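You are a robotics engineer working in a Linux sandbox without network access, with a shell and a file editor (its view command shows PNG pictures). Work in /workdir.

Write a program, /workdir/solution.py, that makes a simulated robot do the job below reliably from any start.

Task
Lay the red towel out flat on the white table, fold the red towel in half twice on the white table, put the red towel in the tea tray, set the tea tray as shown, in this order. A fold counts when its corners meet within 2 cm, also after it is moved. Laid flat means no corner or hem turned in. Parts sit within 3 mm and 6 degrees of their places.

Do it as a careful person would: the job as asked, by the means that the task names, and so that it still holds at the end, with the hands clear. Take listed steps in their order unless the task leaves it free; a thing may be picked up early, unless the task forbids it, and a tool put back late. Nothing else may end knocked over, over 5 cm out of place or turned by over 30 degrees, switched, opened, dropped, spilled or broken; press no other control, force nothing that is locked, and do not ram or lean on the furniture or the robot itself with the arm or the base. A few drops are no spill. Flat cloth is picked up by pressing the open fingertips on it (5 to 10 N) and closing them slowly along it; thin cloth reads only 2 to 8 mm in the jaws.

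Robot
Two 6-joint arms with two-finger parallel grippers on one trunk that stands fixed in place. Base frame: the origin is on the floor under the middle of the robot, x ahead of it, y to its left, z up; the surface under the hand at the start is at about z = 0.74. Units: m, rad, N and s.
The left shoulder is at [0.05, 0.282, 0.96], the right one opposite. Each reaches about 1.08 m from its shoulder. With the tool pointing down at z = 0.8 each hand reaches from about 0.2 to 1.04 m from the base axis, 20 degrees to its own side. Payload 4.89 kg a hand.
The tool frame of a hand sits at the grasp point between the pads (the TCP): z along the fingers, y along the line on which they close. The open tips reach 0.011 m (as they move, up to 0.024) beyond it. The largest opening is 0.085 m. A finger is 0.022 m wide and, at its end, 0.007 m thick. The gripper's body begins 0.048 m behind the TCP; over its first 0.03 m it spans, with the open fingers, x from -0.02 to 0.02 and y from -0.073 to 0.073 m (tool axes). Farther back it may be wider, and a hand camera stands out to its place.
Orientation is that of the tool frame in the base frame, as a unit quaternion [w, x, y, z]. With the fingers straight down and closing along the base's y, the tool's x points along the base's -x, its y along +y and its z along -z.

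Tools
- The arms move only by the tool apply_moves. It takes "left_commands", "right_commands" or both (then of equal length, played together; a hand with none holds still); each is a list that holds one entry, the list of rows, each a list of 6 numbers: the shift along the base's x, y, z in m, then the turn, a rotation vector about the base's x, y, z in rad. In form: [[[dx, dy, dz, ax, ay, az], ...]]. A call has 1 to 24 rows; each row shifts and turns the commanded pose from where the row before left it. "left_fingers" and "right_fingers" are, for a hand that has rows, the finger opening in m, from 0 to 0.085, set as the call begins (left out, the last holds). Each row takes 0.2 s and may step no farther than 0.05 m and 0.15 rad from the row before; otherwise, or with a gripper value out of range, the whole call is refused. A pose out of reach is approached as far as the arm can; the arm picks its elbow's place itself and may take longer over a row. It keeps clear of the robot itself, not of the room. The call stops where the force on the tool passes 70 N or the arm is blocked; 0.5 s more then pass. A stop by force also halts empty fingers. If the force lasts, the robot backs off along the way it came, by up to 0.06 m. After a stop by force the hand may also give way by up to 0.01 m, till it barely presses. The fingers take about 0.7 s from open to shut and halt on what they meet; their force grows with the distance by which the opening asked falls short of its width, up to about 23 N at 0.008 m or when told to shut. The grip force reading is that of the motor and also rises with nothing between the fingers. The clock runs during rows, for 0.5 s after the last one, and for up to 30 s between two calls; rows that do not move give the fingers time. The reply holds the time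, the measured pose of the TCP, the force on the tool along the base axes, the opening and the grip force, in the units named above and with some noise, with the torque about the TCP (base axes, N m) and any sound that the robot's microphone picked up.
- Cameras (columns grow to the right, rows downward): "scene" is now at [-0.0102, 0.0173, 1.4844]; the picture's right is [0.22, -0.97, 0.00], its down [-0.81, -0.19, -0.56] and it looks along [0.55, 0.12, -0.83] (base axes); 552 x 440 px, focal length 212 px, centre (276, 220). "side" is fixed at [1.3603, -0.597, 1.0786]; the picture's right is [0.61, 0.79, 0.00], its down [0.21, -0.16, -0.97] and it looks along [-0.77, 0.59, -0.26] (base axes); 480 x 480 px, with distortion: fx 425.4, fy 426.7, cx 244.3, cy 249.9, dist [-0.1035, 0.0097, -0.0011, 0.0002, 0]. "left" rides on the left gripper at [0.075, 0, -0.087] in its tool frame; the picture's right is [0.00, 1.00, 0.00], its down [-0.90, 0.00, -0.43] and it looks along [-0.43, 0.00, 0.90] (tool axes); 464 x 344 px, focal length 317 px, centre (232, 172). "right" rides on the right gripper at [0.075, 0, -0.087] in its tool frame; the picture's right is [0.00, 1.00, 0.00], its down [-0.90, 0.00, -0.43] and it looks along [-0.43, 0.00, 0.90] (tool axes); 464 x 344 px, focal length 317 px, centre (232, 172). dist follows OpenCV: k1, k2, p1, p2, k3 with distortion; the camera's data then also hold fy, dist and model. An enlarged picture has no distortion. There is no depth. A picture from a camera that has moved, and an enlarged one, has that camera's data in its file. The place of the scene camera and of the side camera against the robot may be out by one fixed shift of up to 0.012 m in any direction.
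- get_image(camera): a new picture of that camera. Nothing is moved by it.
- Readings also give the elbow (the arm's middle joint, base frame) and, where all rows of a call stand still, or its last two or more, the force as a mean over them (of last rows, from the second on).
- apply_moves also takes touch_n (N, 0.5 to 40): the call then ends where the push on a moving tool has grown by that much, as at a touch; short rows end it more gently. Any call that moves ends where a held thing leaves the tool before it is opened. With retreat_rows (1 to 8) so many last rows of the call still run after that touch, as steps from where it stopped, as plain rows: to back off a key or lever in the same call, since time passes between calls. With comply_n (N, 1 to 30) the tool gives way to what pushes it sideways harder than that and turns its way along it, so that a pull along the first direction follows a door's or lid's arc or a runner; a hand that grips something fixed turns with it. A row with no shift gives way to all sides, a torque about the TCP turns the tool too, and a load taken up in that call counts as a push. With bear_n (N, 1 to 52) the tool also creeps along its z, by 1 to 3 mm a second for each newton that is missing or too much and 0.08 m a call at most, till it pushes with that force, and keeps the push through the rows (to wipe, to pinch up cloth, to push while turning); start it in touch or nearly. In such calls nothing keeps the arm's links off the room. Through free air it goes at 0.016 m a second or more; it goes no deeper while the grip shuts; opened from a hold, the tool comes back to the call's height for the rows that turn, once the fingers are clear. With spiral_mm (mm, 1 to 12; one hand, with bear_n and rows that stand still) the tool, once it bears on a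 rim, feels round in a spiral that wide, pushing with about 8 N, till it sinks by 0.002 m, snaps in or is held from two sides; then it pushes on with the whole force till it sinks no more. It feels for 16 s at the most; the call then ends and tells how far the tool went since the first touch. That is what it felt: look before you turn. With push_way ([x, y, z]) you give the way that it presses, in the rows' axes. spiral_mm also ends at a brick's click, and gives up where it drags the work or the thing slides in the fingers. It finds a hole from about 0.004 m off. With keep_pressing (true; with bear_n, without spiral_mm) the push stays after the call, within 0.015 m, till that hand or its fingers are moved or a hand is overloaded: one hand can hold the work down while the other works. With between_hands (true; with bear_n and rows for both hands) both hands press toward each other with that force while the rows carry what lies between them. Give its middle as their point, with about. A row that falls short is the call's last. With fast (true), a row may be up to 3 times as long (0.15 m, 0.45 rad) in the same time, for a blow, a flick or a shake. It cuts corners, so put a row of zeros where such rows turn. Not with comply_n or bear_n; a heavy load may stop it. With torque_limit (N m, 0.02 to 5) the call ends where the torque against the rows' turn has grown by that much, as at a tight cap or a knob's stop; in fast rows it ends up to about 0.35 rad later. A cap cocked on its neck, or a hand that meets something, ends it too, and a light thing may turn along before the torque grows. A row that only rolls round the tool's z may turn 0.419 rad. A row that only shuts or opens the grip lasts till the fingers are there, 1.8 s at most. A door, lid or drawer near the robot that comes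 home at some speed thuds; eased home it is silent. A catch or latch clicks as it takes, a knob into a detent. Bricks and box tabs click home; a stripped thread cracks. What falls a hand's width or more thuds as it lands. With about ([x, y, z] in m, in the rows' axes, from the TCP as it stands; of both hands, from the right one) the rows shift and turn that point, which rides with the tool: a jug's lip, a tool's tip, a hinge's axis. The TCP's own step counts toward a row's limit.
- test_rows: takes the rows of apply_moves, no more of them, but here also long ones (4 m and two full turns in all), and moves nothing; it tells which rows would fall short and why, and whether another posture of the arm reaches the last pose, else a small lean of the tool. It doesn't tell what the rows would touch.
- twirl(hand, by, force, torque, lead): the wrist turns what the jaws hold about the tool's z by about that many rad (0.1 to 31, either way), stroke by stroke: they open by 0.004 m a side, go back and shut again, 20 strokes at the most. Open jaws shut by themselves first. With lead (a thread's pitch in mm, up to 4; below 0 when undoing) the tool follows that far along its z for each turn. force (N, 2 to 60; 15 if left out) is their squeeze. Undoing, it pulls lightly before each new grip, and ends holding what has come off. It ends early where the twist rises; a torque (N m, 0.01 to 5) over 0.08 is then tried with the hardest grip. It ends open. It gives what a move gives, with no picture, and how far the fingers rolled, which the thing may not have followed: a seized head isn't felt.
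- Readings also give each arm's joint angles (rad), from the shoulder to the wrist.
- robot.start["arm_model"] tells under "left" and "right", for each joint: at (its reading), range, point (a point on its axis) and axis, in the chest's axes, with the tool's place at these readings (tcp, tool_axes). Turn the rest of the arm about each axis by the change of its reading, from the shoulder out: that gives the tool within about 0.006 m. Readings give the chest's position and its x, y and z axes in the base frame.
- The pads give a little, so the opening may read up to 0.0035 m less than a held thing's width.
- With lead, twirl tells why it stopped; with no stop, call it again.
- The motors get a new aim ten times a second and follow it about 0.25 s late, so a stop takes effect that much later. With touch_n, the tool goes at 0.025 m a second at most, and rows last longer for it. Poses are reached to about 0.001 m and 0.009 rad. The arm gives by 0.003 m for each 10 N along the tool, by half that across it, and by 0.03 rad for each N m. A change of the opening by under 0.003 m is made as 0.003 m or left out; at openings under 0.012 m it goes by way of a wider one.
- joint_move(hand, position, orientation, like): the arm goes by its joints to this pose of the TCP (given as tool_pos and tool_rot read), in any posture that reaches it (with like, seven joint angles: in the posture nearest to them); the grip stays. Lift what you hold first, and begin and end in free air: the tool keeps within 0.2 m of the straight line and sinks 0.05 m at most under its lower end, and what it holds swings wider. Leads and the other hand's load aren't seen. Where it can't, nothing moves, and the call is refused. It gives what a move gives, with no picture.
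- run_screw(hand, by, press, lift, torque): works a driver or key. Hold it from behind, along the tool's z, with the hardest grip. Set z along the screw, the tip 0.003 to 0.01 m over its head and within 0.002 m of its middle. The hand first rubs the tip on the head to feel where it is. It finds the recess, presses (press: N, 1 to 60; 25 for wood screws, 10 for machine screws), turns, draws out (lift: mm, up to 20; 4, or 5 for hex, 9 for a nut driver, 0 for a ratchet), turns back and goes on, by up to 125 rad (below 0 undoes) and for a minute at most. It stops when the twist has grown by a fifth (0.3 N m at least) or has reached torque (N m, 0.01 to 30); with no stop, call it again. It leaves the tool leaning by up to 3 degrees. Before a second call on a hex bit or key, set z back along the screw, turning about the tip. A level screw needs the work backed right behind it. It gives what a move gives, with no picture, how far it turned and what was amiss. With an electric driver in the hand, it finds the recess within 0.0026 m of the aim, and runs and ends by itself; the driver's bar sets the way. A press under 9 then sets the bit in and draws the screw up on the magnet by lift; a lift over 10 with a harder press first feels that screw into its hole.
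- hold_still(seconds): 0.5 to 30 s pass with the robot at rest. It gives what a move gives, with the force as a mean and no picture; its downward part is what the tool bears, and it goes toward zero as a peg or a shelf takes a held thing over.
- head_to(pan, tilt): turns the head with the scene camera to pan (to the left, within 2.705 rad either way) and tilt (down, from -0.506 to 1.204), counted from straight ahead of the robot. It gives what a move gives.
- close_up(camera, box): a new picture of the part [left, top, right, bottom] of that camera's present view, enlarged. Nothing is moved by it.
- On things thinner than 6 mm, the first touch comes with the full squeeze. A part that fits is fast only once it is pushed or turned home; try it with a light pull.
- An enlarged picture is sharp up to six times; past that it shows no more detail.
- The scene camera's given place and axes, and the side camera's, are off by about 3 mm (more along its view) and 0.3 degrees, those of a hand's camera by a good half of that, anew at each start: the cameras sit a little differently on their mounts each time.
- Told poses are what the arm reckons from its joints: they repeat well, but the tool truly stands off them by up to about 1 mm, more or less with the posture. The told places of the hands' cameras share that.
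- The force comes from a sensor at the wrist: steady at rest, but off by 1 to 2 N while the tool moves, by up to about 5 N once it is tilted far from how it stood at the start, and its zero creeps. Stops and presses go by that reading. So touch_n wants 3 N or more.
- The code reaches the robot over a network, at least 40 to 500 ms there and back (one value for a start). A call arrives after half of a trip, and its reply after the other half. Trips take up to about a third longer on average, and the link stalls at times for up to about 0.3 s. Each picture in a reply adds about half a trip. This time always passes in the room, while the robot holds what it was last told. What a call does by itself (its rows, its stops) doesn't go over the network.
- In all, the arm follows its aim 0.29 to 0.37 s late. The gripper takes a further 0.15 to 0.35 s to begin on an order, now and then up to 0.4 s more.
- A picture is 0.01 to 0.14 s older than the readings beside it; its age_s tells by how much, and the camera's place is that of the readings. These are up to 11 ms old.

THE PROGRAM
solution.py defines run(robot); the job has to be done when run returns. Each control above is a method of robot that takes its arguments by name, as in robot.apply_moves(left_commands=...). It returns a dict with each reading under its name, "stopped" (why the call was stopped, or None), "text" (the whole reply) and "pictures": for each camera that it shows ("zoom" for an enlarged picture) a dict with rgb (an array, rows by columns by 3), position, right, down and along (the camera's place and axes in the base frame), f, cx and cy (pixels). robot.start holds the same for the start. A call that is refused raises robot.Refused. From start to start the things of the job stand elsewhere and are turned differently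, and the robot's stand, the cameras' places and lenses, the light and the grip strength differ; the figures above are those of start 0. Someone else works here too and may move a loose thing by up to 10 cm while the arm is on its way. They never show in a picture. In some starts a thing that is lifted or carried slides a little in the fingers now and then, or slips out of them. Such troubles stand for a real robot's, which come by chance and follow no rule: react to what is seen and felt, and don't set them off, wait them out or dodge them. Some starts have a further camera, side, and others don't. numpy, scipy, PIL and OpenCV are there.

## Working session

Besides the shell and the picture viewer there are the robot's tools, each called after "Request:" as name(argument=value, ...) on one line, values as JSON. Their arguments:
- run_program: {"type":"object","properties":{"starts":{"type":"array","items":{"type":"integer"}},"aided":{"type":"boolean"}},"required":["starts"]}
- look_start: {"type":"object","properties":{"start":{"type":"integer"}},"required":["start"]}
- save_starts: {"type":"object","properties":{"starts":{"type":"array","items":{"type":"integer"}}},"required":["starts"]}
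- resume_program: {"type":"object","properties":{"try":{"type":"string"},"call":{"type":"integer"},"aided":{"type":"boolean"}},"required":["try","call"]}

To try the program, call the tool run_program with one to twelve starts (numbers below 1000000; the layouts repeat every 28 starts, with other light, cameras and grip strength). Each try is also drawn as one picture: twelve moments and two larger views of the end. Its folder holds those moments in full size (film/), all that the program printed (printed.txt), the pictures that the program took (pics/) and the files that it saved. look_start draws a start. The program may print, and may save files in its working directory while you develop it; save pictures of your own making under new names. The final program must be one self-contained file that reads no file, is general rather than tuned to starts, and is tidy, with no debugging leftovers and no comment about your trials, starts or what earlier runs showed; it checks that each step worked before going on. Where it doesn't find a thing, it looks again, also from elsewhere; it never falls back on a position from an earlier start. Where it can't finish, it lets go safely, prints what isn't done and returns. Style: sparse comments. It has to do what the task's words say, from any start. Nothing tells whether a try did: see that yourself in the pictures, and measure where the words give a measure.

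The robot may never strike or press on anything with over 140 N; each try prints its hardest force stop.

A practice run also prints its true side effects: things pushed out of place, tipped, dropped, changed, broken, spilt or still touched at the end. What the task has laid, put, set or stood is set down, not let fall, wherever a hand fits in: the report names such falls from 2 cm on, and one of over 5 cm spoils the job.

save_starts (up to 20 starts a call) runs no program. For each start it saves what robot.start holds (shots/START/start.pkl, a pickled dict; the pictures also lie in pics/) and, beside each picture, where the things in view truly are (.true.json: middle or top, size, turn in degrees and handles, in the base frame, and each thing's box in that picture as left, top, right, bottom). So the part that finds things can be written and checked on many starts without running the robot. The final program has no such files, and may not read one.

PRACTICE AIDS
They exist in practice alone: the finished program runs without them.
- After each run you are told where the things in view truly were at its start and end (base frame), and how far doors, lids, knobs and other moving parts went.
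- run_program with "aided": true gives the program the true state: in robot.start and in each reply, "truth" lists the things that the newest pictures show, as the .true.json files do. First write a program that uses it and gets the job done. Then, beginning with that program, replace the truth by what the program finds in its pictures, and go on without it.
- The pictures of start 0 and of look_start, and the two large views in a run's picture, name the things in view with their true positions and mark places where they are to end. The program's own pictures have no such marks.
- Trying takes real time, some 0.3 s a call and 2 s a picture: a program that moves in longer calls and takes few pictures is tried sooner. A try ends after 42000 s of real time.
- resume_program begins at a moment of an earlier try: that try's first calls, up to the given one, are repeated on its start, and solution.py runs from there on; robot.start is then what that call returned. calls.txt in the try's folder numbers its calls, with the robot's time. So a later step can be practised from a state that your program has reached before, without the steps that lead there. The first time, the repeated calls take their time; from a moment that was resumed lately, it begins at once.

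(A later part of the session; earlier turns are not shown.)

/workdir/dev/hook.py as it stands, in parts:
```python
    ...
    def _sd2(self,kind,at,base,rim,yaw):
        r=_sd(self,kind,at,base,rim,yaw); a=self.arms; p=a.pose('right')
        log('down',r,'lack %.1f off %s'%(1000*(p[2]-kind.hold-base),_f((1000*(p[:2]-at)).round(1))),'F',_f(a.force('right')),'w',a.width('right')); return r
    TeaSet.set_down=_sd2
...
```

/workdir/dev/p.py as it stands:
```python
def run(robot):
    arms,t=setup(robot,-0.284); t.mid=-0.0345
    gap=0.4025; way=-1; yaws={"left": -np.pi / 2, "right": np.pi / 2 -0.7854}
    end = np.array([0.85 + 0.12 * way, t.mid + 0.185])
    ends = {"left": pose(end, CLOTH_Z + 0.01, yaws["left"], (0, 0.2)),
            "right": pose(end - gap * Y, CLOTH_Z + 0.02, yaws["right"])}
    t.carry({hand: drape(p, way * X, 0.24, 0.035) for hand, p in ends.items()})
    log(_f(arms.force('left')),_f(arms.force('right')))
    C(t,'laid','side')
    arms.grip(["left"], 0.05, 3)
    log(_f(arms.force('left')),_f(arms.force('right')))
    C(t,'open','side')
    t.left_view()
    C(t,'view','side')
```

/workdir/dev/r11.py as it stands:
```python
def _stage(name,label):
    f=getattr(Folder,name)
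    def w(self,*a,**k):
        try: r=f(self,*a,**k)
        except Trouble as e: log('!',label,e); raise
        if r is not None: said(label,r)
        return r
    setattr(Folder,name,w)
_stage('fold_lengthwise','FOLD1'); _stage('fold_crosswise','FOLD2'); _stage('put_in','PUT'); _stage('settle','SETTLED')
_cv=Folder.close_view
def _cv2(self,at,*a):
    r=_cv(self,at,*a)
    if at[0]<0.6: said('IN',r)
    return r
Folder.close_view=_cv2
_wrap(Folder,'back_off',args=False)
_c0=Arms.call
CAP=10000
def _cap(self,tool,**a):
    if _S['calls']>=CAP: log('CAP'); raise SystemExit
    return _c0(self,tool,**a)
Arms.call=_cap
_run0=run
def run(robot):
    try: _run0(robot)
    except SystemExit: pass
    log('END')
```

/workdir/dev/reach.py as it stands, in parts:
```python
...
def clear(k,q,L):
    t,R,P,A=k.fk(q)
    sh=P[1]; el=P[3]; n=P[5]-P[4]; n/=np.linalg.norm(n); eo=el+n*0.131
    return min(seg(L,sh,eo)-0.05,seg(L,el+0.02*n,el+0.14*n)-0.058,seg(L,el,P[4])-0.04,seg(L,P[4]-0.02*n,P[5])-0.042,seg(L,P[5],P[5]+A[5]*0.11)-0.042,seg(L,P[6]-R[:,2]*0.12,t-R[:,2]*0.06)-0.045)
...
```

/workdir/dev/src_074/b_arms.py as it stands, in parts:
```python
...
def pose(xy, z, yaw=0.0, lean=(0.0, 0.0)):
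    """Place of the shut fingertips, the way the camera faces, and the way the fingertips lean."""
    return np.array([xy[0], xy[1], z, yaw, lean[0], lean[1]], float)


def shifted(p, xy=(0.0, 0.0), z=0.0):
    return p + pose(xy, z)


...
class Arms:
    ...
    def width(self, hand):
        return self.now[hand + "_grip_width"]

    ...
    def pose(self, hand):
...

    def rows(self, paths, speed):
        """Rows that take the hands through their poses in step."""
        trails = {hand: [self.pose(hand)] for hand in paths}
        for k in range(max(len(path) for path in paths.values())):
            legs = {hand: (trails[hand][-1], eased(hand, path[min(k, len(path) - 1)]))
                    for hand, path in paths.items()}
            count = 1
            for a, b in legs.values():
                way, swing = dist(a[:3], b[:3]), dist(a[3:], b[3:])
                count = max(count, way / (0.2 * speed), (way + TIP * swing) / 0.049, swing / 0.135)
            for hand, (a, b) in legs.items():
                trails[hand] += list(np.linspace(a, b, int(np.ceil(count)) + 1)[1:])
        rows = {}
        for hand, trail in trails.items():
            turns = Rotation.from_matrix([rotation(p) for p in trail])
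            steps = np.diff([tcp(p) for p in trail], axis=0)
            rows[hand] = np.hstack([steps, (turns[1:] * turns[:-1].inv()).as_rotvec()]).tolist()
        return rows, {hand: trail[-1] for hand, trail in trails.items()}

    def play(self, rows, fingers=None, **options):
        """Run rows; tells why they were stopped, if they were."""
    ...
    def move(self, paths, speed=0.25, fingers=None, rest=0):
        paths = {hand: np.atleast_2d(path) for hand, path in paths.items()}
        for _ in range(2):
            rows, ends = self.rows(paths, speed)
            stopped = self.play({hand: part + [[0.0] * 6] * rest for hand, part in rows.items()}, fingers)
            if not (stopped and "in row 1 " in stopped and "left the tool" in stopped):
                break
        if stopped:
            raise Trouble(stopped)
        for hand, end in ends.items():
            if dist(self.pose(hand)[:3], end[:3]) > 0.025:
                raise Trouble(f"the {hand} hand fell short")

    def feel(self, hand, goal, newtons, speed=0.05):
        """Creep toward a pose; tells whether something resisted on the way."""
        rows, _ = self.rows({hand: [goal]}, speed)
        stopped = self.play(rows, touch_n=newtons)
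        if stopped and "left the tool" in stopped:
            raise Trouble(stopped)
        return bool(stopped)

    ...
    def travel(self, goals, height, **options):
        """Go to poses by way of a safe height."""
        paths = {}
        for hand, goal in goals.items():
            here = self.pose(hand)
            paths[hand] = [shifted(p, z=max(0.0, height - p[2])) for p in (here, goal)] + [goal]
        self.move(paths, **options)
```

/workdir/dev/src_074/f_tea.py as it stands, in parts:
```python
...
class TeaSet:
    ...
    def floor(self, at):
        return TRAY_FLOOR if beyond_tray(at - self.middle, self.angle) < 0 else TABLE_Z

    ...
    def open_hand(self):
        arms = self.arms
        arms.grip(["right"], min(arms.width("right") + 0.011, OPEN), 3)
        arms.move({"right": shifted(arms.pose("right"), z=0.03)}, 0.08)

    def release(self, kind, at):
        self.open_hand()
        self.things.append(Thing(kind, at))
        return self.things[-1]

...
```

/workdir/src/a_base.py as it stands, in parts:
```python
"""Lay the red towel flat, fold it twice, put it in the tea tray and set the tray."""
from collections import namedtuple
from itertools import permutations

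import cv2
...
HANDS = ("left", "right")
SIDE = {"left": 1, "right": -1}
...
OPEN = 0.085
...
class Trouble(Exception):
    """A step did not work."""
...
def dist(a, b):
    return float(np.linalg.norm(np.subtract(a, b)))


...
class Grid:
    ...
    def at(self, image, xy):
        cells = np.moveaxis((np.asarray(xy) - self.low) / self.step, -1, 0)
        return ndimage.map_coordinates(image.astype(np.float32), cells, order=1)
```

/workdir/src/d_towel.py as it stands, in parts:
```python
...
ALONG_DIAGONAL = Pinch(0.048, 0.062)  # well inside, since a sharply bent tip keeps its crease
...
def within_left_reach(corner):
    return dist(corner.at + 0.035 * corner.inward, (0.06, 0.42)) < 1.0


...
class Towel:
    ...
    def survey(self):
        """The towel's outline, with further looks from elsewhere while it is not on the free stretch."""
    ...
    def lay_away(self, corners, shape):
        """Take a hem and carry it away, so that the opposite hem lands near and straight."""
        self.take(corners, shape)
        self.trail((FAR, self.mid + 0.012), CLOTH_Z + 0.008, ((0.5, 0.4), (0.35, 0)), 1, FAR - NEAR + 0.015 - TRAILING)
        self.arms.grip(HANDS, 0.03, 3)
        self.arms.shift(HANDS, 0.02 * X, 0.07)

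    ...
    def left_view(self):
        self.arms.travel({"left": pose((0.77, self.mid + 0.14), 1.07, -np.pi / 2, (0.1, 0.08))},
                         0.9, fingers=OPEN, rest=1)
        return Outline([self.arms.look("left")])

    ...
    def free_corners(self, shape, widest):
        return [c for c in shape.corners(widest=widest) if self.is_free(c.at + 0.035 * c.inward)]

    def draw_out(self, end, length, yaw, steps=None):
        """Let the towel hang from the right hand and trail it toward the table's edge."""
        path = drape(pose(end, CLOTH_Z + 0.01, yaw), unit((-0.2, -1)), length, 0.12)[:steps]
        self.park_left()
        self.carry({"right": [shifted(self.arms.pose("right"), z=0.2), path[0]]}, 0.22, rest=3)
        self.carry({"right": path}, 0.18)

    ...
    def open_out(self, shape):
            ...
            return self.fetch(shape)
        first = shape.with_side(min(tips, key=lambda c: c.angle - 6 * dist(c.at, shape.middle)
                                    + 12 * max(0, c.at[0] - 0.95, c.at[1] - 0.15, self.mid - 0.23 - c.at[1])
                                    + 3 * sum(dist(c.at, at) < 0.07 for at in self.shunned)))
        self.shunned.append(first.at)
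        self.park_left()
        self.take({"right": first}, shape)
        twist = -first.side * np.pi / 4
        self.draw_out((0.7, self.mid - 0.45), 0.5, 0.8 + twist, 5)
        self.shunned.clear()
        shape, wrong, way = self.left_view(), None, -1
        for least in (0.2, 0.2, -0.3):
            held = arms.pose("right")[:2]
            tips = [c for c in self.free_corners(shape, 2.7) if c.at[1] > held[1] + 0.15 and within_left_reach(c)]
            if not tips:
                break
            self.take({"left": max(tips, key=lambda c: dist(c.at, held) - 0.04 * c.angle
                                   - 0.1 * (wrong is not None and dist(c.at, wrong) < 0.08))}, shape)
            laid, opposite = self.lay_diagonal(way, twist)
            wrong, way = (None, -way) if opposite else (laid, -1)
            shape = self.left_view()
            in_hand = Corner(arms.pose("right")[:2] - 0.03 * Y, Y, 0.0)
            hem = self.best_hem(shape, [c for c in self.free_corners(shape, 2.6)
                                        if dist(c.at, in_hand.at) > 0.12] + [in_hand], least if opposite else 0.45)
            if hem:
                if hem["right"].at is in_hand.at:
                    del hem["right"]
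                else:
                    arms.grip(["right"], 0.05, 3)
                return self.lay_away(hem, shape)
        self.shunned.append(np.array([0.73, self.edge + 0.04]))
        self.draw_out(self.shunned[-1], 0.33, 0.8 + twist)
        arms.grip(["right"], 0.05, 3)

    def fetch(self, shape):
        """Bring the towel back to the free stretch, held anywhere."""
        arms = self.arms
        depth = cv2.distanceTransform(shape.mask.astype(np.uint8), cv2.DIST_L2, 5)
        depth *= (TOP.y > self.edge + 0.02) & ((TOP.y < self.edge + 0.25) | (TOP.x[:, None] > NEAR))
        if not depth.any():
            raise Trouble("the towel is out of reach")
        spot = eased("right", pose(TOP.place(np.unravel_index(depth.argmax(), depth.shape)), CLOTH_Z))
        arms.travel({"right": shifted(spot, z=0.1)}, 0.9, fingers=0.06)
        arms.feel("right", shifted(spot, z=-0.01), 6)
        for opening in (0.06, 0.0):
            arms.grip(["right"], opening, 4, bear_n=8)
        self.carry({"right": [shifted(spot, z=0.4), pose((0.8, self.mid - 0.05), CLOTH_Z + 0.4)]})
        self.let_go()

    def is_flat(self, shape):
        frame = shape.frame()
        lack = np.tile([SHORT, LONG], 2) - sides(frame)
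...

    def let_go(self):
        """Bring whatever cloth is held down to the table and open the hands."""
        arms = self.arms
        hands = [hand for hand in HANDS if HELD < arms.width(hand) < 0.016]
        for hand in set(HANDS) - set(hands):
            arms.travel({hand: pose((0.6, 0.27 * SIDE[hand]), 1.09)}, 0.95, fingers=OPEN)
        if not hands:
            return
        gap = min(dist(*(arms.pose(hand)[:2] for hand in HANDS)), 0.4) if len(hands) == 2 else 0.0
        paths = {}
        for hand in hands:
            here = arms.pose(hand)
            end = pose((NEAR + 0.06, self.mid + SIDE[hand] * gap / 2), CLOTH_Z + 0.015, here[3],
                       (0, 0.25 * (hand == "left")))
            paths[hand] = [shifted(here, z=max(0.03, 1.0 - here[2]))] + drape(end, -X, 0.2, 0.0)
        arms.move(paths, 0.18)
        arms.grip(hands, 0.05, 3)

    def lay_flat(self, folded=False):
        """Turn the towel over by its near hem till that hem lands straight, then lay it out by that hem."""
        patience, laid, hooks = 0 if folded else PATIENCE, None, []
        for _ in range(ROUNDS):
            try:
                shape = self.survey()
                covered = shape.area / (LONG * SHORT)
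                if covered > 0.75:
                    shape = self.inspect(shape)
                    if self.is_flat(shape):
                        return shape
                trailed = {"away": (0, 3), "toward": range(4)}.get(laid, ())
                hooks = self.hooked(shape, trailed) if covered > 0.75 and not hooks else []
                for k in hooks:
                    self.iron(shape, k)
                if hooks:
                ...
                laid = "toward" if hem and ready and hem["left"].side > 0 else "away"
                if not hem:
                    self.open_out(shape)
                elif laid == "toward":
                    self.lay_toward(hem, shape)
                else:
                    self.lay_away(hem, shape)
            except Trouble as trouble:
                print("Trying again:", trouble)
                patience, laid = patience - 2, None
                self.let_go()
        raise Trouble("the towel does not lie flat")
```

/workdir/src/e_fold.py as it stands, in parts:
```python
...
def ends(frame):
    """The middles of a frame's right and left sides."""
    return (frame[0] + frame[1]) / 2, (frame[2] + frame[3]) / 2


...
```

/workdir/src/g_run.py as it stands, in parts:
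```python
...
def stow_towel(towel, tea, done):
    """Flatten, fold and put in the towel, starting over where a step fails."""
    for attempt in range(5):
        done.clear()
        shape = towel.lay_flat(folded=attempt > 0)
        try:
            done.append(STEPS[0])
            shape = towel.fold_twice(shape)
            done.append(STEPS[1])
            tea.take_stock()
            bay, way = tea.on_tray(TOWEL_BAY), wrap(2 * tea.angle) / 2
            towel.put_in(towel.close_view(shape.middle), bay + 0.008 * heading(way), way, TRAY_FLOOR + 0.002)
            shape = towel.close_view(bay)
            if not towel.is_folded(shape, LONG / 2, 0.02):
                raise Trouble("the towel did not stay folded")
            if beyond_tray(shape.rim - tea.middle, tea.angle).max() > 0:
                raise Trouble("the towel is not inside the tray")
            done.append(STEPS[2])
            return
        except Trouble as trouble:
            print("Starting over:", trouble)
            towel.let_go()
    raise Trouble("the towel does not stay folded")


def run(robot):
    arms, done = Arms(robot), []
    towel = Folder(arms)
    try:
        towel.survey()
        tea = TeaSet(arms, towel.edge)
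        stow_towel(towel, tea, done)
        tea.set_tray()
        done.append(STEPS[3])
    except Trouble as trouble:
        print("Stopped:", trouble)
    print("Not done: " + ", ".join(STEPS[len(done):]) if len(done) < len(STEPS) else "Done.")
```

```bash
cd /workdir && cp -r src dev/src_075 && python3 - <<'E'
import re
def sub(f,a,b):
    s=open(f).read(); assert s.count(a)==1,(f,a,s.count(a)); open(f,'w').write(s.replace(a,b))
f='src/b_arms.py'
sub(f,'''    def rows(self, paths, speed):
        """Rows that take the hands through their poses in step."""
        trails = {hand: [self.pose(hand)] for hand in paths}
''','''    def rows(self, paths, speed, starts=None):
        """Rows that take the hands through their poses in step, and the poses at which they end."""
        trails = {hand: [starts[hand] if starts else self.pose(hand)] for hand in paths}
''')
sub(f,'''        for hand, end in ends.items():
            if dist(self.pose(hand)[:3], end[:3]) > 0.025:
                raise Trouble(f"the {hand} hand fell short")
''','''        short = [hand for hand, end in ends.items() if dist(self.pose(hand)[:3], end[:3]) > 0.025]
        if short:
            # The aim stays where the rows left it, so it is brought back to the hand.
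            self.play(self.rows({hand: [self.pose(hand)] for hand in short}, speed, ends)[0])
            raise Trouble(f"the {short[0]} hand fell short")
''')
f='src/d_towel.py'
sub(f,'''        self.draw_out((0.7, self.mid - 0.45), 0.5, 0.8 + twist, 5)
        self.shunned.clear()
        shape, wrong, way = self.left_view(), None, -1
        for least in (0.2, 0.2, -0.3):
            held = arms.pose("right")[:2]
            tips = [c for c in self.free_corners(shape, 2.7) if c.at[1] > held[1] + 0.15 and within_left_reach(c)]
            if not tips:
                break
''','''        tips, wrong, way = [], None, -1
        for least in (0.2, 0.2, -0.3):
            if not tips:
                self.draw_out((0.7, self.mid - 0.45), 0.5, 0.8 + twist, 5)
                self.shunned.clear()
                shape = self.left_view()
                tips = self.far_tips(shape)
            if not tips:
                break
            held = arms.pose("right")[:2]
''')
sub(f,'''                return self.lay_away(hem, shape)
        self.shunned''','''                return self.lay_away(hem, shape)
            tips = self.far_tips(shape)
        self.shunned''')
sub(f,'''    def draw_out(self, end''','''    def far_tips(self, shape):
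        """Corners that the left hand can take without meeting the right one."""
        held = self.arms.pose("right")[:2]
        return [c for c in self.free_corners(shape, 2.7) if within_left_reach(c) and c.at[1] > held[1] + 0.15
                and dist(c.at + ALONG_DIAGONAL.inset * c.inward, held) > 0.17]

    def draw_out(self, end''')
sub(f,'''        for hand in set(HANDS) - set(hands):
            arms.travel({hand: pose((0.6, 0.27 * SIDE[hand]), 1.09)}, 0.95, fingers=OPEN)
        if not hands:
            return
''','''        if not hands:
            return
        for hand in set(HANDS) - set(hands):
            arms.travel({hand: pose((0.6, 0.27 * SIDE[hand]), 1.09)}, 0.95, fingers=OPEN)
''')
sub(f,'''            try:
                shape = self.survey()
                covered''','''            try:
                self.let_go()
                shape = self.survey()
                covered''')
sub(f,'''                patience, laid = patience - 2, None
                self.let_go()
''','''                patience, laid = patience - 2, None
''')
f='src/f_tea.py'
sub(f,'''    def release(self, kind, at):''','''    def let_go(self):
        """Open the hand, first lowering what it still grips till that stands."""
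        arms, here = self.arms, self.arms.pose("right")
        if arms.width("right") > 0.02 and arms.now["right_grasp_force"] > 8:
            arms.feel("right", pose(here, self.floor(here[:2]) + 0.004, here[3], here[4:]), 4)
        self.open_hand()

    def release(self, kind, at):''')
sub(f,'''                print("Trying again:", trouble)
                self.open_hand()''','''                print("Trying again:", trouble)
                self.let_go()''')
f='src/g_run.py'
sub(f,'''            print("Starting over:", trouble)
            towel.let_go()
''','''            print("Starting over:", trouble)
''')
sub(f,'''        print("Stopped:", trouble)
''','''        print("Stopped:", trouble)
        with suppress(Trouble):
            towel.let_go()
        with suppress(Trouble):
            arms.move({hand: shifted(arms.pose(hand), z=max(0.0, 1.0 - arms.pose(hand)[2])) for hand in HANDS},
                      fingers=OPEN)
''')
sub('src/a_base.py','from collections import namedtuple\n','from collections import namedtuple\nfrom contextlib import suppress\n')
E
grep -h "grasp_force" -r runs/05*/log.txt | head -3; grep -n "grasp_force" dev/mock.py; sed -i "s/'w',a.width('right')); return r/'w',a.width('right'),'g',a.now['right_grasp_force']); return r/" dev/hook.py
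echo "CAP=520" > dev/p.py; ./mk.sh dev/r11.py dev/p.py; cat dev/mock.py | head -70
```

```text
12:            d.update({h+'_tool_pos':s.p[h].tolist(),h+'_tool_rot':np.roll(s.R[h].as_quat(),1).tolist(),h+'_grip_width':max(s.w[h],s.held),h+'_contact_force':[0,0,0],h+'_grasp_force':20,h+'_joint angles':[0,0,0,0,0,0,s.yaw[h]*(1 if h=='left' else -1)]})
import numpy as np, cv2, pickle, os, sys, runpy
from scipy.spatial.transform import Rotation as Rot
class Mock:
    class Refused(Exception): pass
    def __init__(s,rect=(0.68,0.98,-0.265,0.185)):
        s.start=pickle.load(open('/workdir/shots/0/start.pkl','rb')); s.rect=rect; s.t=0
        s.p={h:np.array(s.start[h+'_tool_pos']) for h in('left','right')}
        s.R={h:Rot.from_quat(np.roll(s.start[h+'_tool_rot'],-1)) for h in s.p}; s.w={h:0.085 for h in s.p}; s.yaw={h:0. for h in s.p}; s.held=0.003
    def st(s):
        d={'time':s.t,'stopped':None,'text':''}
        for h in s.p:
            d.update({h+'_tool_pos':s.p[h].tolist(),h+'_tool_rot':np.roll(s.R[h].as_quat(),1).tolist(),h+'_grip_width':max(s.w[h],s.held),h+'_contact_force':[0,0,0],h+'_grasp_force':20,h+'_joint angles':[0,0,0,0,0,0,s.yaw[h]*(1 if h=='left' else -1)]})
        return d
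    def apply_moves(s,**a):
        n=set()
        for h in s.p:
            if h+'_commands' in a:
                rows=np.array(a[h+'_commands'][0]); n.add(len(rows)); assert 0<len(rows)<=24
                assert np.linalg.norm(rows[:,:3],axis=1).max()<=0.05 and np.linalg.norm(rows[:,3:],axis=1).max()<=0.15,rows
                if 'touch_n' in a: rows=rows[:max(1,len(rows)//4)]
                for r in rows: s.p[h]=s.p[h]+r[:3]; s.yaw[h]-=r[3:]@s.R[h].as_matrix()[:,2]; s.R[h]=Rot.from_rotvec(r[3:])*s.R[h]
                s.w[h]=a.get(h+'_fingers',s.w[h]); assert 0<=s.w[h]<=0.085
        assert len(n)==1; s.t+=0.2*n.pop()+0.6
        d=s.st()
        if 'touch_n' in a: d['stopped']='touch'
        return d
    def hold_still(s,seconds): s.t+=seconds; return s.st()
    def get_image(s,camera):
        if camera not in s.p: return {'pictures':{}}
        R=s.R[camera].as_matrix(); o=s.p[camera]+R@[0.075,0,-0.087]; A=np.array([[0,1,0],[-.903,0,-.43],[-.43,0,.903]])@R.T
        v,u=np.mgrid[0:688,0:928]/2+.25; d=np.stack([(u-232)/317,(v-172)/317,np.ones_like(u)],-1)@A; P=o+d*((0.742-o[2])/d[...,2:])
        im=np.full(P.shape,200.); im[P[...,1]<-0.28]=(190,140,80); x0,x1,y0,y1=s.rect
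        m=(P[...,0]>x0)&(P[...,0]<x1)&(P[...,1]>y0)&(P[...,1]<y1); im[m]=(190,70,70)
        im[m&((P[...,0]-x0-0.003)%0.048<0.006)]=220
        return {'pictures':{camera:dict(rgb=cv2.resize(im,(464,344),interpolation=cv2.INTER_AREA).astype(np.uint8),position=o,right=A[0],down=A[1],along=A[2],f=317,cx=232,cy=172)}}
if __name__=='__main__':
    os.makedirs('/tmp/mock',exist_ok=True); os.chdir('/tmp/mock'); os.system('rm -f *.png')
    g=runpy.run_path('/workdir/solution.py')
    if len(sys.argv)>1: globals().update(g); exec(sys.argv[1])
    else: g['run'](Mock())
    print(open('log.txt').read()[-1500:])
```

```bash
cd /workdir && timeout 500 python3 dev/mock.py "run(Mock((0.70,0.98,-0.25,0.165)))" 2>&1 | tail -8 | cut -c1-200
```

```text
[  70 c514 t855] > let_go
[  70 c516 t859] < survey O(0.870)  
[  71 c519 t862] < inspect O(0.868)  
[  71 c519 t862] ST [281, 415, 281, 415] [1, 1, 1, 1]  b
[  71 c519 t862] > open_out O(0.868)
[  71 c520 t866] CAP
[  71 c520 t866] END
```

Request:
run_program(starts=[148,150,151,152,153,154,155,156], aided=true)

```text
start 148: the program ran to its end; ended at 764 s after 320 calls; force stops 0; side effects: none; picture: runs/078_start148/film.png
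truly, at the start (base frame, m): red towel middle [0.93, -0.049, 0.768], its own corners [[0.955, -0.044, 0.741], [1.036, -0.049, 0.741], [0.87, -0.022, 0.755], [0.772, -0.105, 0.743]], 17% lying open; white table top [0.87, 0.085, 0.74], turned 0.0 degrees; tea tray top [0.395, -0.138, 0.744], turned 0.0 degrees; glass holder middle [0.256, 0.097, 0.755], turned 16.0 degrees; gold-rimmed tea glass middle [0.291, 0.177, 0.78], turned 1.0 degrees; glass holder middle [0.357, 0.107, 0.755], turned -4.0 degrees; gold-rimmed tea glass middle [0.367, 0.192, 0.78], turned -4.0 degrees; glass holder middle [0.442, 0.114, 0.755], turned 164.0 degrees; gold-rimmed tea glass middle [0.506, 0.193, 0.78], turned 142.0 degrees; sugar shaker middle [0.605, 0.191, 0.772], turned 1.0 degrees; tea tray leaflet middle [0.44, 0.344, 0.873], turned 0.0 degrees; upholstery button middle [0.52, 0.5, 0.806], turned 90.0 degrees; fixings tray middle [0.66, 0.57, 0.82], turned 90.0 degrees; button press ram middle [0.36, 0.55, 0.896], slid to 0.0 (shut 0.0, open 0.042); upholstery button middle [0.52, 0.59, 0.806], turned 90.0 degrees; button press lever middle [0.375, 0.582, 1.125], turned to -0.0 degrees (shut 0.0, open 80.0)
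truly, at the end (base frame, m): red towel middle [0.403, -0.129, 0.748], its own corners [[0.298, -0.051, 0.746], [0.303, -0.054, 0.745], [0.295, -0.046, 0.75], [0.296, -0.047, 0.749]], 26% lying open; white table top [0.87, 0.085, 0.74], turned 0.0 degrees; tea tray top [0.392, -0.138, 0.744], turned -1.0 degrees; glass holder middle [0.291, 0.007, 0.759], turned -9.0 degrees; gold-rimmed tea glass middle [0.291, 0.007, 0.789], turned -11.0 degrees; glass holder middle [0.356, 0.007, 0.759], turned -93.0 degrees; gold-rimmed tea glass middle [0.356, 0.007, 0.789], turned -4.0 degrees; glass holder middle [0.42, 0.006, 0.759], turned 163.0 degrees; gold-rimmed tea glass middle [0.42, 0.006, 0.789], turned 141.0 degrees; sugar shaker middle [0.494, 0.003, 0.776], turned 0.0 degrees; tea tray middle [0.393, -0.095, 0.752], turned -1.0 degrees; tea tray leaflet middle [0.44, 0.344, 0.873], turned 0.0 degrees
truly, parts that move: button press ram slides from 0 (shut) to 42 (open) mm: 0 at the start, 0 to 0 on the way, 0 at the end; button press lever turns from 0 (shut) to 80 (open) degrees: -0 at the start, -0 to -0 on the way, -0 at the end
Done.

start 150: the program ran to its end; ended at 565 s after 285 calls; force stops 0; side effects: none; picture: runs/078_start150/film.png
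truly, at the start (base frame, m): red towel middle [0.93, -0.049, 0.768], its own corners [[0.955, -0.044, 0.741], [1.036, -0.049, 0.741], [0.87, -0.022, 0.755], [0.772, -0.105, 0.743]], 17% lying open; white table top [0.87, 0.085, 0.74], turned 0.0 degrees; tea tray top [0.395, -0.138, 0.744], turned 0.0 degrees; glass holder middle [0.25, 0.094, 0.755], turned -97.0 degrees; gold-rimmed tea glass middle [0.286, 0.193, 0.78], turned 6.0 degrees; glass holder middle [0.571, 0.199, 0.755], turned 175.0 degrees; gold-rimmed tea glass middle [0.368, 0.174, 0.78], turned -4.0 degrees; glass holder middle [0.414, 0.103, 0.755], turned 84.0 degrees; gold-rimmed tea glass middle [0.449, 0.189, 0.78], turned -167.0 degrees; sugar shaker middle [0.511, 0.105, 0.772], turned 17.0 degrees; tea tray leaflet middle [0.44, 0.344, 0.873], turned 0.0 degrees; upholstery button middle [0.52, 0.5, 0.806], turned 90.0 degrees; fixings tray middle [0.66, 0.57, 0.82], turned 90.0 degrees; upholstery button middle [0.52, 0.59, 0.806], turned 90.0 degrees; button press lever middle [0.375, 0.582, 1.125], turned to -0.0 degrees (shut 0.0, open 80.0); upholstery button middle [0.52, 0.635, 0.806], turned 90.0 degrees
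truly, at the end (base frame, m): red towel middle [0.404, -0.13, 0.748], its own corners [[0.302, -0.048, 0.746], [0.311, -0.049, 0.745], [0.297, -0.046, 0.752], [0.303, -0.045, 0.749]], 26% lying open; white table top [0.87, 0.085, 0.74], turned 0.0 degrees; tea tray top [0.395, -0.138, 0.744], turned 0.0 degrees; glass holder middle [0.29, 0.007, 0.759], turned -110.0 degrees; gold-rimmed tea glass middle [0.421, 0.006, 0.789], turned -5.0 degrees; glass holder middle [0.421, 0.006, 0.759], turned 173.0 degrees; gold-rimmed tea glass middle [0.291, 0.006, 0.789], turned 0.0 degrees; glass holder middle [0.355, 0.006, 0.759], turned -37.0 degrees; gold-rimmed tea glass middle [0.355, 0.006, 0.789], turned -168.0 degrees; sugar shaker middle [0.492, 0.004, 0.776], turned 17.0 degrees; tea tray middle [0.395, -0.095, 0.752], turned 0.0 degrees; tea tray leaflet middle [0.44, 0.344, 0.873], turned 0.0 degrees
truly, parts that move: button press lever turns from 0 (shut) to 80 (open) degrees: -0 at the start, -0 to -0 on the way, -0 at the end
Done.

start 151: the program ran to its end; ended at 618 s after 334 calls; force stops 0; side effects: none; picture: runs/078_start151/film.png
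truly, at the start (base frame, m): red towel middle [0.93, -0.049, 0.768], its own corners [[0.955, -0.044, 0.741], [1.036, -0.049, 0.741], [0.87, -0.022, 0.755], [0.772, -0.105, 0.743]], 17% lying open; white table top [0.87, 0.085, 0.74], turned 0.0 degrees; tea tray top [0.395, -0.138, 0.744], turned 0.0 degrees; glass holder middle [0.287, 0.117, 0.755], turned 0.0 degrees; gold-rimmed tea glass middle [0.27, 0.189, 0.78], turned -77.0 degrees; glass holder middle [0.364, 0.109, 0.755], turned 3.0 degrees; gold-rimmed tea glass middle [0.353, 0.197, 0.78], turned -13.0 degrees; glass holder middle [0.5, 0.114, 0.755], turned 93.0 degrees; gold-rimmed tea glass middle [0.553, 0.189, 0.78], turned 125.0 degrees; sugar shaker middle [0.461, 0.191, 0.772], turned -102.0 degrees; tea tray leaflet middle [0.44, 0.344, 0.873], turned 0.0 degrees; upholstery button middle [0.52, 0.5, 0.806], turned 90.0 degrees; button press lever middle [0.375, 0.582, 1.125], turned to -0.0 degrees (shut 0.0, open 80.0); upholstery button middle [0.52, 0.545, 0.806], turned 90.0 degrees; button press ram middle [0.36, 0.55, 0.896], slid to 0.0 (shut 0.0, open 0.042); fixings tray middle [0.66, 0.57, 0.82], turned 90.0 degrees
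truly, at the end (base frame, m): red towel middle [0.406, -0.131, 0.748], its own corners [[0.303, -0.05, 0.746], [0.309, -0.053, 0.745], [0.298, -0.051, 0.749], [0.302, -0.051, 0.748]], 26% lying open; white table top [0.87, 0.085, 0.74], turned 0.0 degrees; tea tray top [0.395, -0.138, 0.744], turned 0.0 degrees; glass holder middle [0.356, 0.005, 0.759], turned -70.0 degrees; gold-rimmed tea glass middle [0.29, 0.006, 0.789], turned -88.0 degrees; glass holder middle [0.29, 0.006, 0.759], turned 38.0 degrees; gold-rimmed tea glass middle [0.356, 0.004, 0.789], turned -13.0 degrees; glass holder middle [0.421, 0.005, 0.759], turned 17.0 degrees; gold-rimmed tea glass middle [0.421, 0.005, 0.789], turned 131.0 degrees; sugar shaker middle [0.493, 0.006, 0.776], turned -102.0 degrees; tea tray middle [0.395, -0.095, 0.752], turned 0.0 degrees; tea tray leaflet middle [0.44, 0.344, 0.873], turned 0.0 degrees
truly, parts that move: button press lever turns from 0 (shut) to 80 (open) degrees: -0 at the start, -0 to -0 on the way, -0 at the end; button press ram slides from 0 (shut) to 42 (open) mm: 0 at the start, 0 to 0 on the way, 0 at the end
Trying again: the tea glass is not where it was
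Done.

start 152: the program ran to its end; ended at 737 s after 338 calls; force stops 0; side effects: none; picture: runs/078_start152/film.png
truly, at the start (base frame, m): red towel middle [0.93, -0.099, 0.768], its own corners [[0.955, -0.094, 0.741], [1.036, -0.099, 0.741], [0.87, -0.072, 0.755], [0.772, -0.155, 0.743]], 17% lying open; white table top [0.87, 0.035, 0.74], turned 0.0 degrees; tea tray top [0.395, -0.188, 0.744], turned 0.0 degrees; glass holder middle [0.242, 0.051, 0.755], turned 78.0 degrees; gold-rimmed tea glass middle [0.261, 0.148, 0.78], turned -17.0 degrees; glass holder middle [0.343, 0.086, 0.755], turned -70.0 degrees; gold-rimmed tea glass middle [0.367, 0.158, 0.78], turned -1.0 degrees; glass holder middle [0.442, 0.068, 0.755], turned 8.0 degrees; gold-rimmed tea glass middle [0.454, 0.14, 0.78], turned 0.0 degrees; sugar shaker middle [0.544, 0.121, 0.772], turned 66.0 degrees; tea tray leaflet middle [0.44, 0.298, 0.873], turned -1.0 degrees; tea tray middle [0.395, -0.145, 0.752], turned 0.0 degrees; upholstery button middle [0.52, 0.45, 0.806], turned 90.0 degrees; hex nut middle [0.64, 0.493, 0.809], turned 90.0 degrees; upholstery button middle [0.52, 0.495, 0.806], turned 90.0 degrees; button press lever middle [0.375, 0.532, 1.125], turned to -0.0 degrees (shut 0.0, open 80.0)
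truly, at the end (base frame, m): red towel middle [0.4, -0.18, 0.747], its own corners [[0.294, -0.103, 0.746], [0.298, -0.106, 0.745], [0.29, -0.103, 0.751], [0.293, -0.106, 0.748]], 25% lying open; white table top [0.87, 0.035, 0.74], turned 0.0 degrees; tea tray top [0.395, -0.188, 0.744], turned 0.0 degrees; glass holder middle [0.29, -0.045, 0.759], turned 48.0 degrees; gold-rimmed tea glass middle [0.29, -0.044, 0.789], turned -30.0 degrees; glass holder middle [0.421, -0.045, 0.759], turned -137.0 degrees; gold-rimmed tea glass middle [0.421, -0.045, 0.789], turned -2.0 degrees; glass holder middle [0.354, -0.045, 0.759], turned -39.0 degrees; gold-rimmed tea glass middle [0.353, -0.045, 0.789], turned -1.0 degrees; sugar shaker middle [0.493, -0.045, 0.776], turned 65.0 degrees; tea tray middle [0.395, -0.145, 0.752], turned 0.0 degrees; tea tray leaflet middle [0.44, 0.298, 0.873], turned -1.0 degrees; hex nut middle [0.64, 0.493, 0.809], turned 90.0 degrees; fixings tray middle [0.66, 0.52, 0.82], turned 90.0 degrees; hex nut middle [0.641, 0.532, 0.809], turned 91.0 degrees
truly, parts that move: button press lever turns from 0 (shut) to 80 (open) degrees: -0 at the start, -0 to -0 on the way, -0 at the end; button press ram slides from 0 (shut) to 42 (open) mm: 0 at the start, 0 to 0 on the way, 0 at the end
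Trying again: the fallen glass is not where it was
Trying again: the glass holder is not where it was
Done.

start 153: the program ran to its end; ended at 870 s after 442 calls; force stops 0; side effects: none; picture: runs/078_start153/film.png
truly, at the start (base frame, m): red towel middle [0.93, -0.049, 0.768], its own corners [[0.955, -0.044, 0.741], [1.036, -0.049, 0.741], [0.87, -0.022, 0.755], [0.772, -0.105, 0.743]], 17% lying open; white table top [0.87, 0.085, 0.74], turned 0.0 degrees; tea tray top [0.395, -0.138, 0.744], turned 0.0 degrees; glass holder middle [0.251, 0.107, 0.755], turned -54.0 degrees; gold-rimmed tea glass middle [0.283, 0.194, 0.78], turned -10.0 degrees; glass holder middle [0.359, 0.112, 0.755], turned -24.0 degrees; gold-rimmed tea glass middle [0.401, 0.202, 0.78], turned -12.0 degrees; glass holder middle [0.448, 0.113, 0.755], turned -8.0 degrees; gold-rimmed tea glass middle [0.5, 0.198, 0.78], turned -124.0 degrees; sugar shaker middle [0.534, 0.112, 0.772], turned -7.0 degrees; tea tray leaflet middle [0.44, 0.344, 0.873], turned 0.0 degrees; upholstery button middle [0.52, 0.5, 0.806], turned 90.0 degrees; hex nut middle [0.64, 0.543, 0.809], turned 90.0 degrees; tea tray middle [0.395, -0.095, 0.752], turned 0.0 degrees; upholstery button middle [0.52, 0.545, 0.806], turned 90.0 degrees; hex nut middle [0.686, 0.545, 0.809], turned 92.0 degrees
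truly, at the end (base frame, m): red towel middle [0.402, -0.133, 0.748], its own corners [[0.302, -0.057, 0.745], [0.291, -0.061, 0.745], [0.293, -0.058, 0.747], [0.29, -0.064, 0.751]], 27% lying open; white table top [0.87, 0.085, 0.74], turned 0.0 degrees; tea tray top [0.395, -0.138, 0.744], turned 0.0 degrees; glass holder middle [0.29, 0.006, 0.759], turned -76.0 degrees; gold-rimmed tea glass middle [0.29, 0.006, 0.789], turned -22.0 degrees; glass holder middle [0.355, 0.006, 0.759], turned -35.0 degrees; gold-rimmed tea glass middle [0.355, 0.006, 0.789], turned -12.0 degrees; glass holder middle [0.421, 0.005, 0.759], turned -8.0 degrees; gold-rimmed tea glass middle [0.421, 0.006, 0.789], turned -123.0 degrees; sugar shaker middle [0.534, 0.112, 0.772], turned -7.0 degrees; tea tray leaflet middle [0.44, 0.344, 0.873], turned 0.0 degrees; tea tray middle [0.395, -0.095, 0.752], turned 0.0 degrees; upholstery button middle [0.52, 0.5, 0.806], turned 90.0 degrees
truly, parts that move: button press lever turns from 0 (shut) to 80 (open) degrees: -0 at the start, -0 to -0 on the way, -0 at the end; button press ram slides from 0 (shut) to 42 (open) mm: 0 at the start, 0 to 0 on the way, 0 at the end
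Trying again: the sugar shaker has moved
Trying again: the sugar shaker has moved
Trying again: the sugar shaker has moved
Trying again: the sugar shaker has moved
Trying again: the sugar shaker has moved
Trying again: the sugar shaker has moved
Trying again: the sugar shaker has moved
Trying again: the sugar shaker has moved
Stopped: these are not in place: sugar shaker
Not done: set the tray

start 154: the program ran to its end; ended at 538 s after 285 calls; force stops 0; side effects: none; picture: runs/078_start154/film.png
truly, at the start (base frame, m): red towel middle [0.93, -0.049, 0.768], its own corners [[0.955, -0.044, 0.741], [1.036, -0.049, 0.741], [0.87, -0.022, 0.755], [0.772, -0.105, 0.743]], 17% lying open; white table top [0.87, 0.085, 0.74], turned 0.0 degrees; tea tray top [0.395, -0.138, 0.744], turned 0.0 degrees; glass holder middle [0.264, 0.096, 0.755], turned 17.0 degrees; gold-rimmed tea glass middle [0.468, 0.099, 0.78], turned 77.0 degrees; glass holder middle [0.34, 0.101, 0.755], turned -13.0 degrees; gold-rimmed tea glass middle [0.351, 0.189, 0.78], turned 18.0 degrees; glass holder middle [0.538, 0.182, 0.755], turned -140.0 degrees; gold-rimmed tea glass middle [0.44, 0.192, 0.78], turned 0.0 degrees; sugar shaker middle [0.272, 0.189, 0.772], turned 78.0 degrees; tea tray leaflet middle [0.44, 0.344, 0.873], turned 0.0 degrees; upholstery button middle [0.52, 0.5, 0.806], turned 90.0 degrees; tea tray middle [0.395, -0.095, 0.752], turned 0.0 degrees; upholstery button middle [0.52, 0.545, 0.806], turned 90.0 degrees; fixings tray middle [0.66, 0.57, 0.82], turned 90.0 degrees; button press lever middle [0.375, 0.582, 1.125], turned to -0.0 degrees (shut 0.0, open 80.0)
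truly, at the end (base frame, m): red towel middle [0.403, -0.135, 0.748], its own corners [[0.299, -0.055, 0.746], [0.304, -0.058, 0.745], [0.295, -0.054, 0.75], [0.295, -0.056, 0.747]], 26% lying open; white table top [0.87, 0.085, 0.74], turned 0.0 degrees; tea tray top [0.395, -0.138, 0.744], turned 0.0 degrees; glass holder middle [0.29, 0.007, 0.759], turned -23.0 degrees; gold-rimmed tea glass middle [0.291, 0.007, 0.789], turned 75.0 degrees; glass holder middle [0.356, 0.006, 0.759], turned -47.0 degrees; gold-rimmed tea glass middle [0.357, 0.006, 0.789], turned 18.0 degrees; glass holder middle [0.422, 0.005, 0.759], turned -139.0 degrees; gold-rimmed tea glass middle [0.422, 0.005, 0.789], turned 0.0 degrees; sugar shaker middle [0.493, 0.004, 0.776], turned 67.0 degrees; tea tray middle [0.395, -0.095, 0.752], turned 0.0 degrees; tea tray leaflet middle [0.44, 0.344, 0.873], turned 0.0 degrees
truly, parts that move: button press lever turns from 0 (shut) to 80 (open) degrees: -0 at the start, -0 to -0 on the way, -0 at the end; button press ram slides from 0 (shut) to 42 (open) mm: 0 at the start, 0 to 0 on the way, 0 at the end
Done.

start 155: the program ran to its end; ended at 648 s after 285 calls; force stops 0; side effects: none; picture: runs/078_start155/film.png
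truly, at the start (base frame, m): red towel middle [0.93, -0.049, 0.768], its own corners [[0.955, -0.044, 0.741], [1.036, -0.049, 0.741], [0.87, -0.022, 0.755], [0.772, -0.105, 0.743]], 17% lying open; white table top [0.87, 0.085, 0.74], turned 0.0 degrees; tea tray top [0.395, -0.138, 0.744], turned 0.0 degrees; glass holder middle [0.244, 0.095, 0.755], turned 1.0 degrees; gold-rimmed tea glass middle [0.28, 0.195, 0.78], turned -160.0 degrees; glass holder middle [0.362, 0.095, 0.755], turned -7.0 degrees; gold-rimmed tea glass middle [0.37, 0.183, 0.78], turned -26.0 degrees; glass holder middle [0.439, 0.097, 0.755], turned -12.0 degrees; gold-rimmed tea glass middle [0.492, 0.19, 0.78], turned 51.0 degrees; sugar shaker middle [0.514, 0.102, 0.772], turned -5.0 degrees; hex nut middle [0.642, 0.51, 0.809], turned 89.0 degrees; tea tray leaflet middle [0.44, 0.344, 0.873], turned 0.0 degrees; hex nut middle [0.686, 0.508, 0.809], turned 93.0 degrees; upholstery button middle [0.52, 0.5, 0.806], turned 90.0 degrees; hex nut middle [0.64, 0.543, 0.809], turned 90.0 degrees; hex nut middle [0.686, 0.545, 0.809], turned 92.0 degrees
truly, at the end (base frame, m): red towel middle [0.404, -0.136, 0.748], its own corners [[0.299, -0.058, 0.746], [0.306, -0.058, 0.745], [0.294, -0.057, 0.75], [0.297, -0.057, 0.747]], 26% lying open; white table top [0.87, 0.085, 0.74], turned 0.0 degrees; tea tray top [0.395, -0.138, 0.744], turned 0.0 degrees; glass holder middle [0.29, 0.007, 0.759], turned -11.0 degrees; gold-rimmed tea glass middle [0.355, 0.005, 0.789], turned -172.0 degrees; glass holder middle [0.355, 0.005, 0.759], turned -47.0 degrees; gold-rimmed tea glass middle [0.29, 0.006, 0.789], turned -26.0 degrees; glass holder middle [0.421, 0.006, 0.759], turned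 -13.0 degrees; gold-rimmed tea glass middle [0.422, 0.006, 0.789], turned 50.0 degrees; sugar shaker middle [0.493, 0.005, 0.776], turned -6.0 degrees; tea tray middle [0.395, -0.095, 0.752], turned 0.0 degrees; tea tray leaflet middle [0.44, 0.344, 0.873], turned 0.0 degrees; hex nut middle [0.64, 0.543, 0.809], turned 90.0 degrees
truly, parts that move: button press lever turns from 0 (shut) to 80 (open) degrees: -0 at the start, -0 to -0 on the way, -0 at the end; button press ram slides from 0 (shut) to 42 (open) mm: 0 at the start, 0 to 0 on the way, 0 at the end
Done.

start 156: the program ran to its end; ended at 774 s after 326 calls; force stops 0; side effects: none; picture: runs/078_start156/film.png
truly, at the start (base frame, m): red towel middle [0.93, -0.049, 0.768], its own corners [[0.955, -0.044, 0.741], [1.036, -0.049, 0.741], [0.87, -0.022, 0.755], [0.772, -0.105, 0.743]], 17% lying open; white table top [0.87, 0.085, 0.74], turned 0.0 degrees; tea tray top [0.395, -0.138, 0.744], turned 0.0 degrees; glass holder middle [0.347, 0.111, 0.755], turned -88.0 degrees; gold-rimmed tea glass middle [0.256, 0.119, 0.78], turned 77.0 degrees; glass holder middle [0.444, 0.107, 0.755], turned 107.0 degrees; gold-rimmed tea glass middle [0.365, 0.206, 0.78], turned -4.0 degrees; glass holder middle [0.552, 0.2, 0.755], turned 160.0 degrees; gold-rimmed tea glass middle [0.446, 0.199, 0.78], turned -6.0 degrees; sugar shaker middle [0.528, 0.112, 0.772], turned -17.0 degrees; tea tray leaflet middle [0.44, 0.344, 0.873], turned 0.0 degrees; upholstery button middle [0.52, 0.5, 0.806], turned 90.0 degrees; tea tray middle [0.395, -0.095, 0.752], turned 0.0 degrees; upholstery button middle [0.52, 0.545, 0.806], turned 90.0 degrees; button press ram middle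 [0.36, 0.55, 0.896], slid to 0.0 (shut 0.0, open 0.042); fixings tray middle [0.66, 0.57, 0.82], turned 90.0 degrees
truly, at the end (base frame, m): red towel middle [0.408, -0.129, 0.749], its own corners [[0.3, -0.05, 0.746], [0.299, -0.051, 0.75], [0.315, -0.044, 0.75], [0.302, -0.061, 0.745]], 26% lying open; white table top [0.87, 0.085, 0.74], turned 0.0 degrees; tea tray top [0.395, -0.138, 0.744], turned 0.0 degrees; glass holder middle [0.29, 0.006, 0.759], turned -116.0 degrees; gold-rimmed tea glass middle [0.29, 0.006, 0.789], turned 65.0 degrees; glass holder middle [0.355, 0.006, 0.759], turned 66.0 degrees; gold-rimmed tea glass middle [0.419, 0.006, 0.789], turned -4.0 degrees; glass holder middle [0.42, 0.006, 0.759], turned 132.0 degrees; gold-rimmed tea glass middle [0.355, 0.006, 0.789], turned -5.0 degrees; sugar shaker middle [0.493, 0.004, 0.776], turned -16.0 degrees; tea tray middle [0.395, -0.095, 0.752], turned 0.0 degrees; tea tray leaflet middle [0.44, 0.344, 0.873], turned 0.0 degrees
truly, parts that move: button press ram slides from 0 (shut) to 42 (open) mm: 0 at the start, 0 to 0 on the way, 0 at the end; button press lever turns from 0 (shut) to 80 (open) degrees: -0 at the start, -0 to -0 on the way, -0 at the end
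Done.
```

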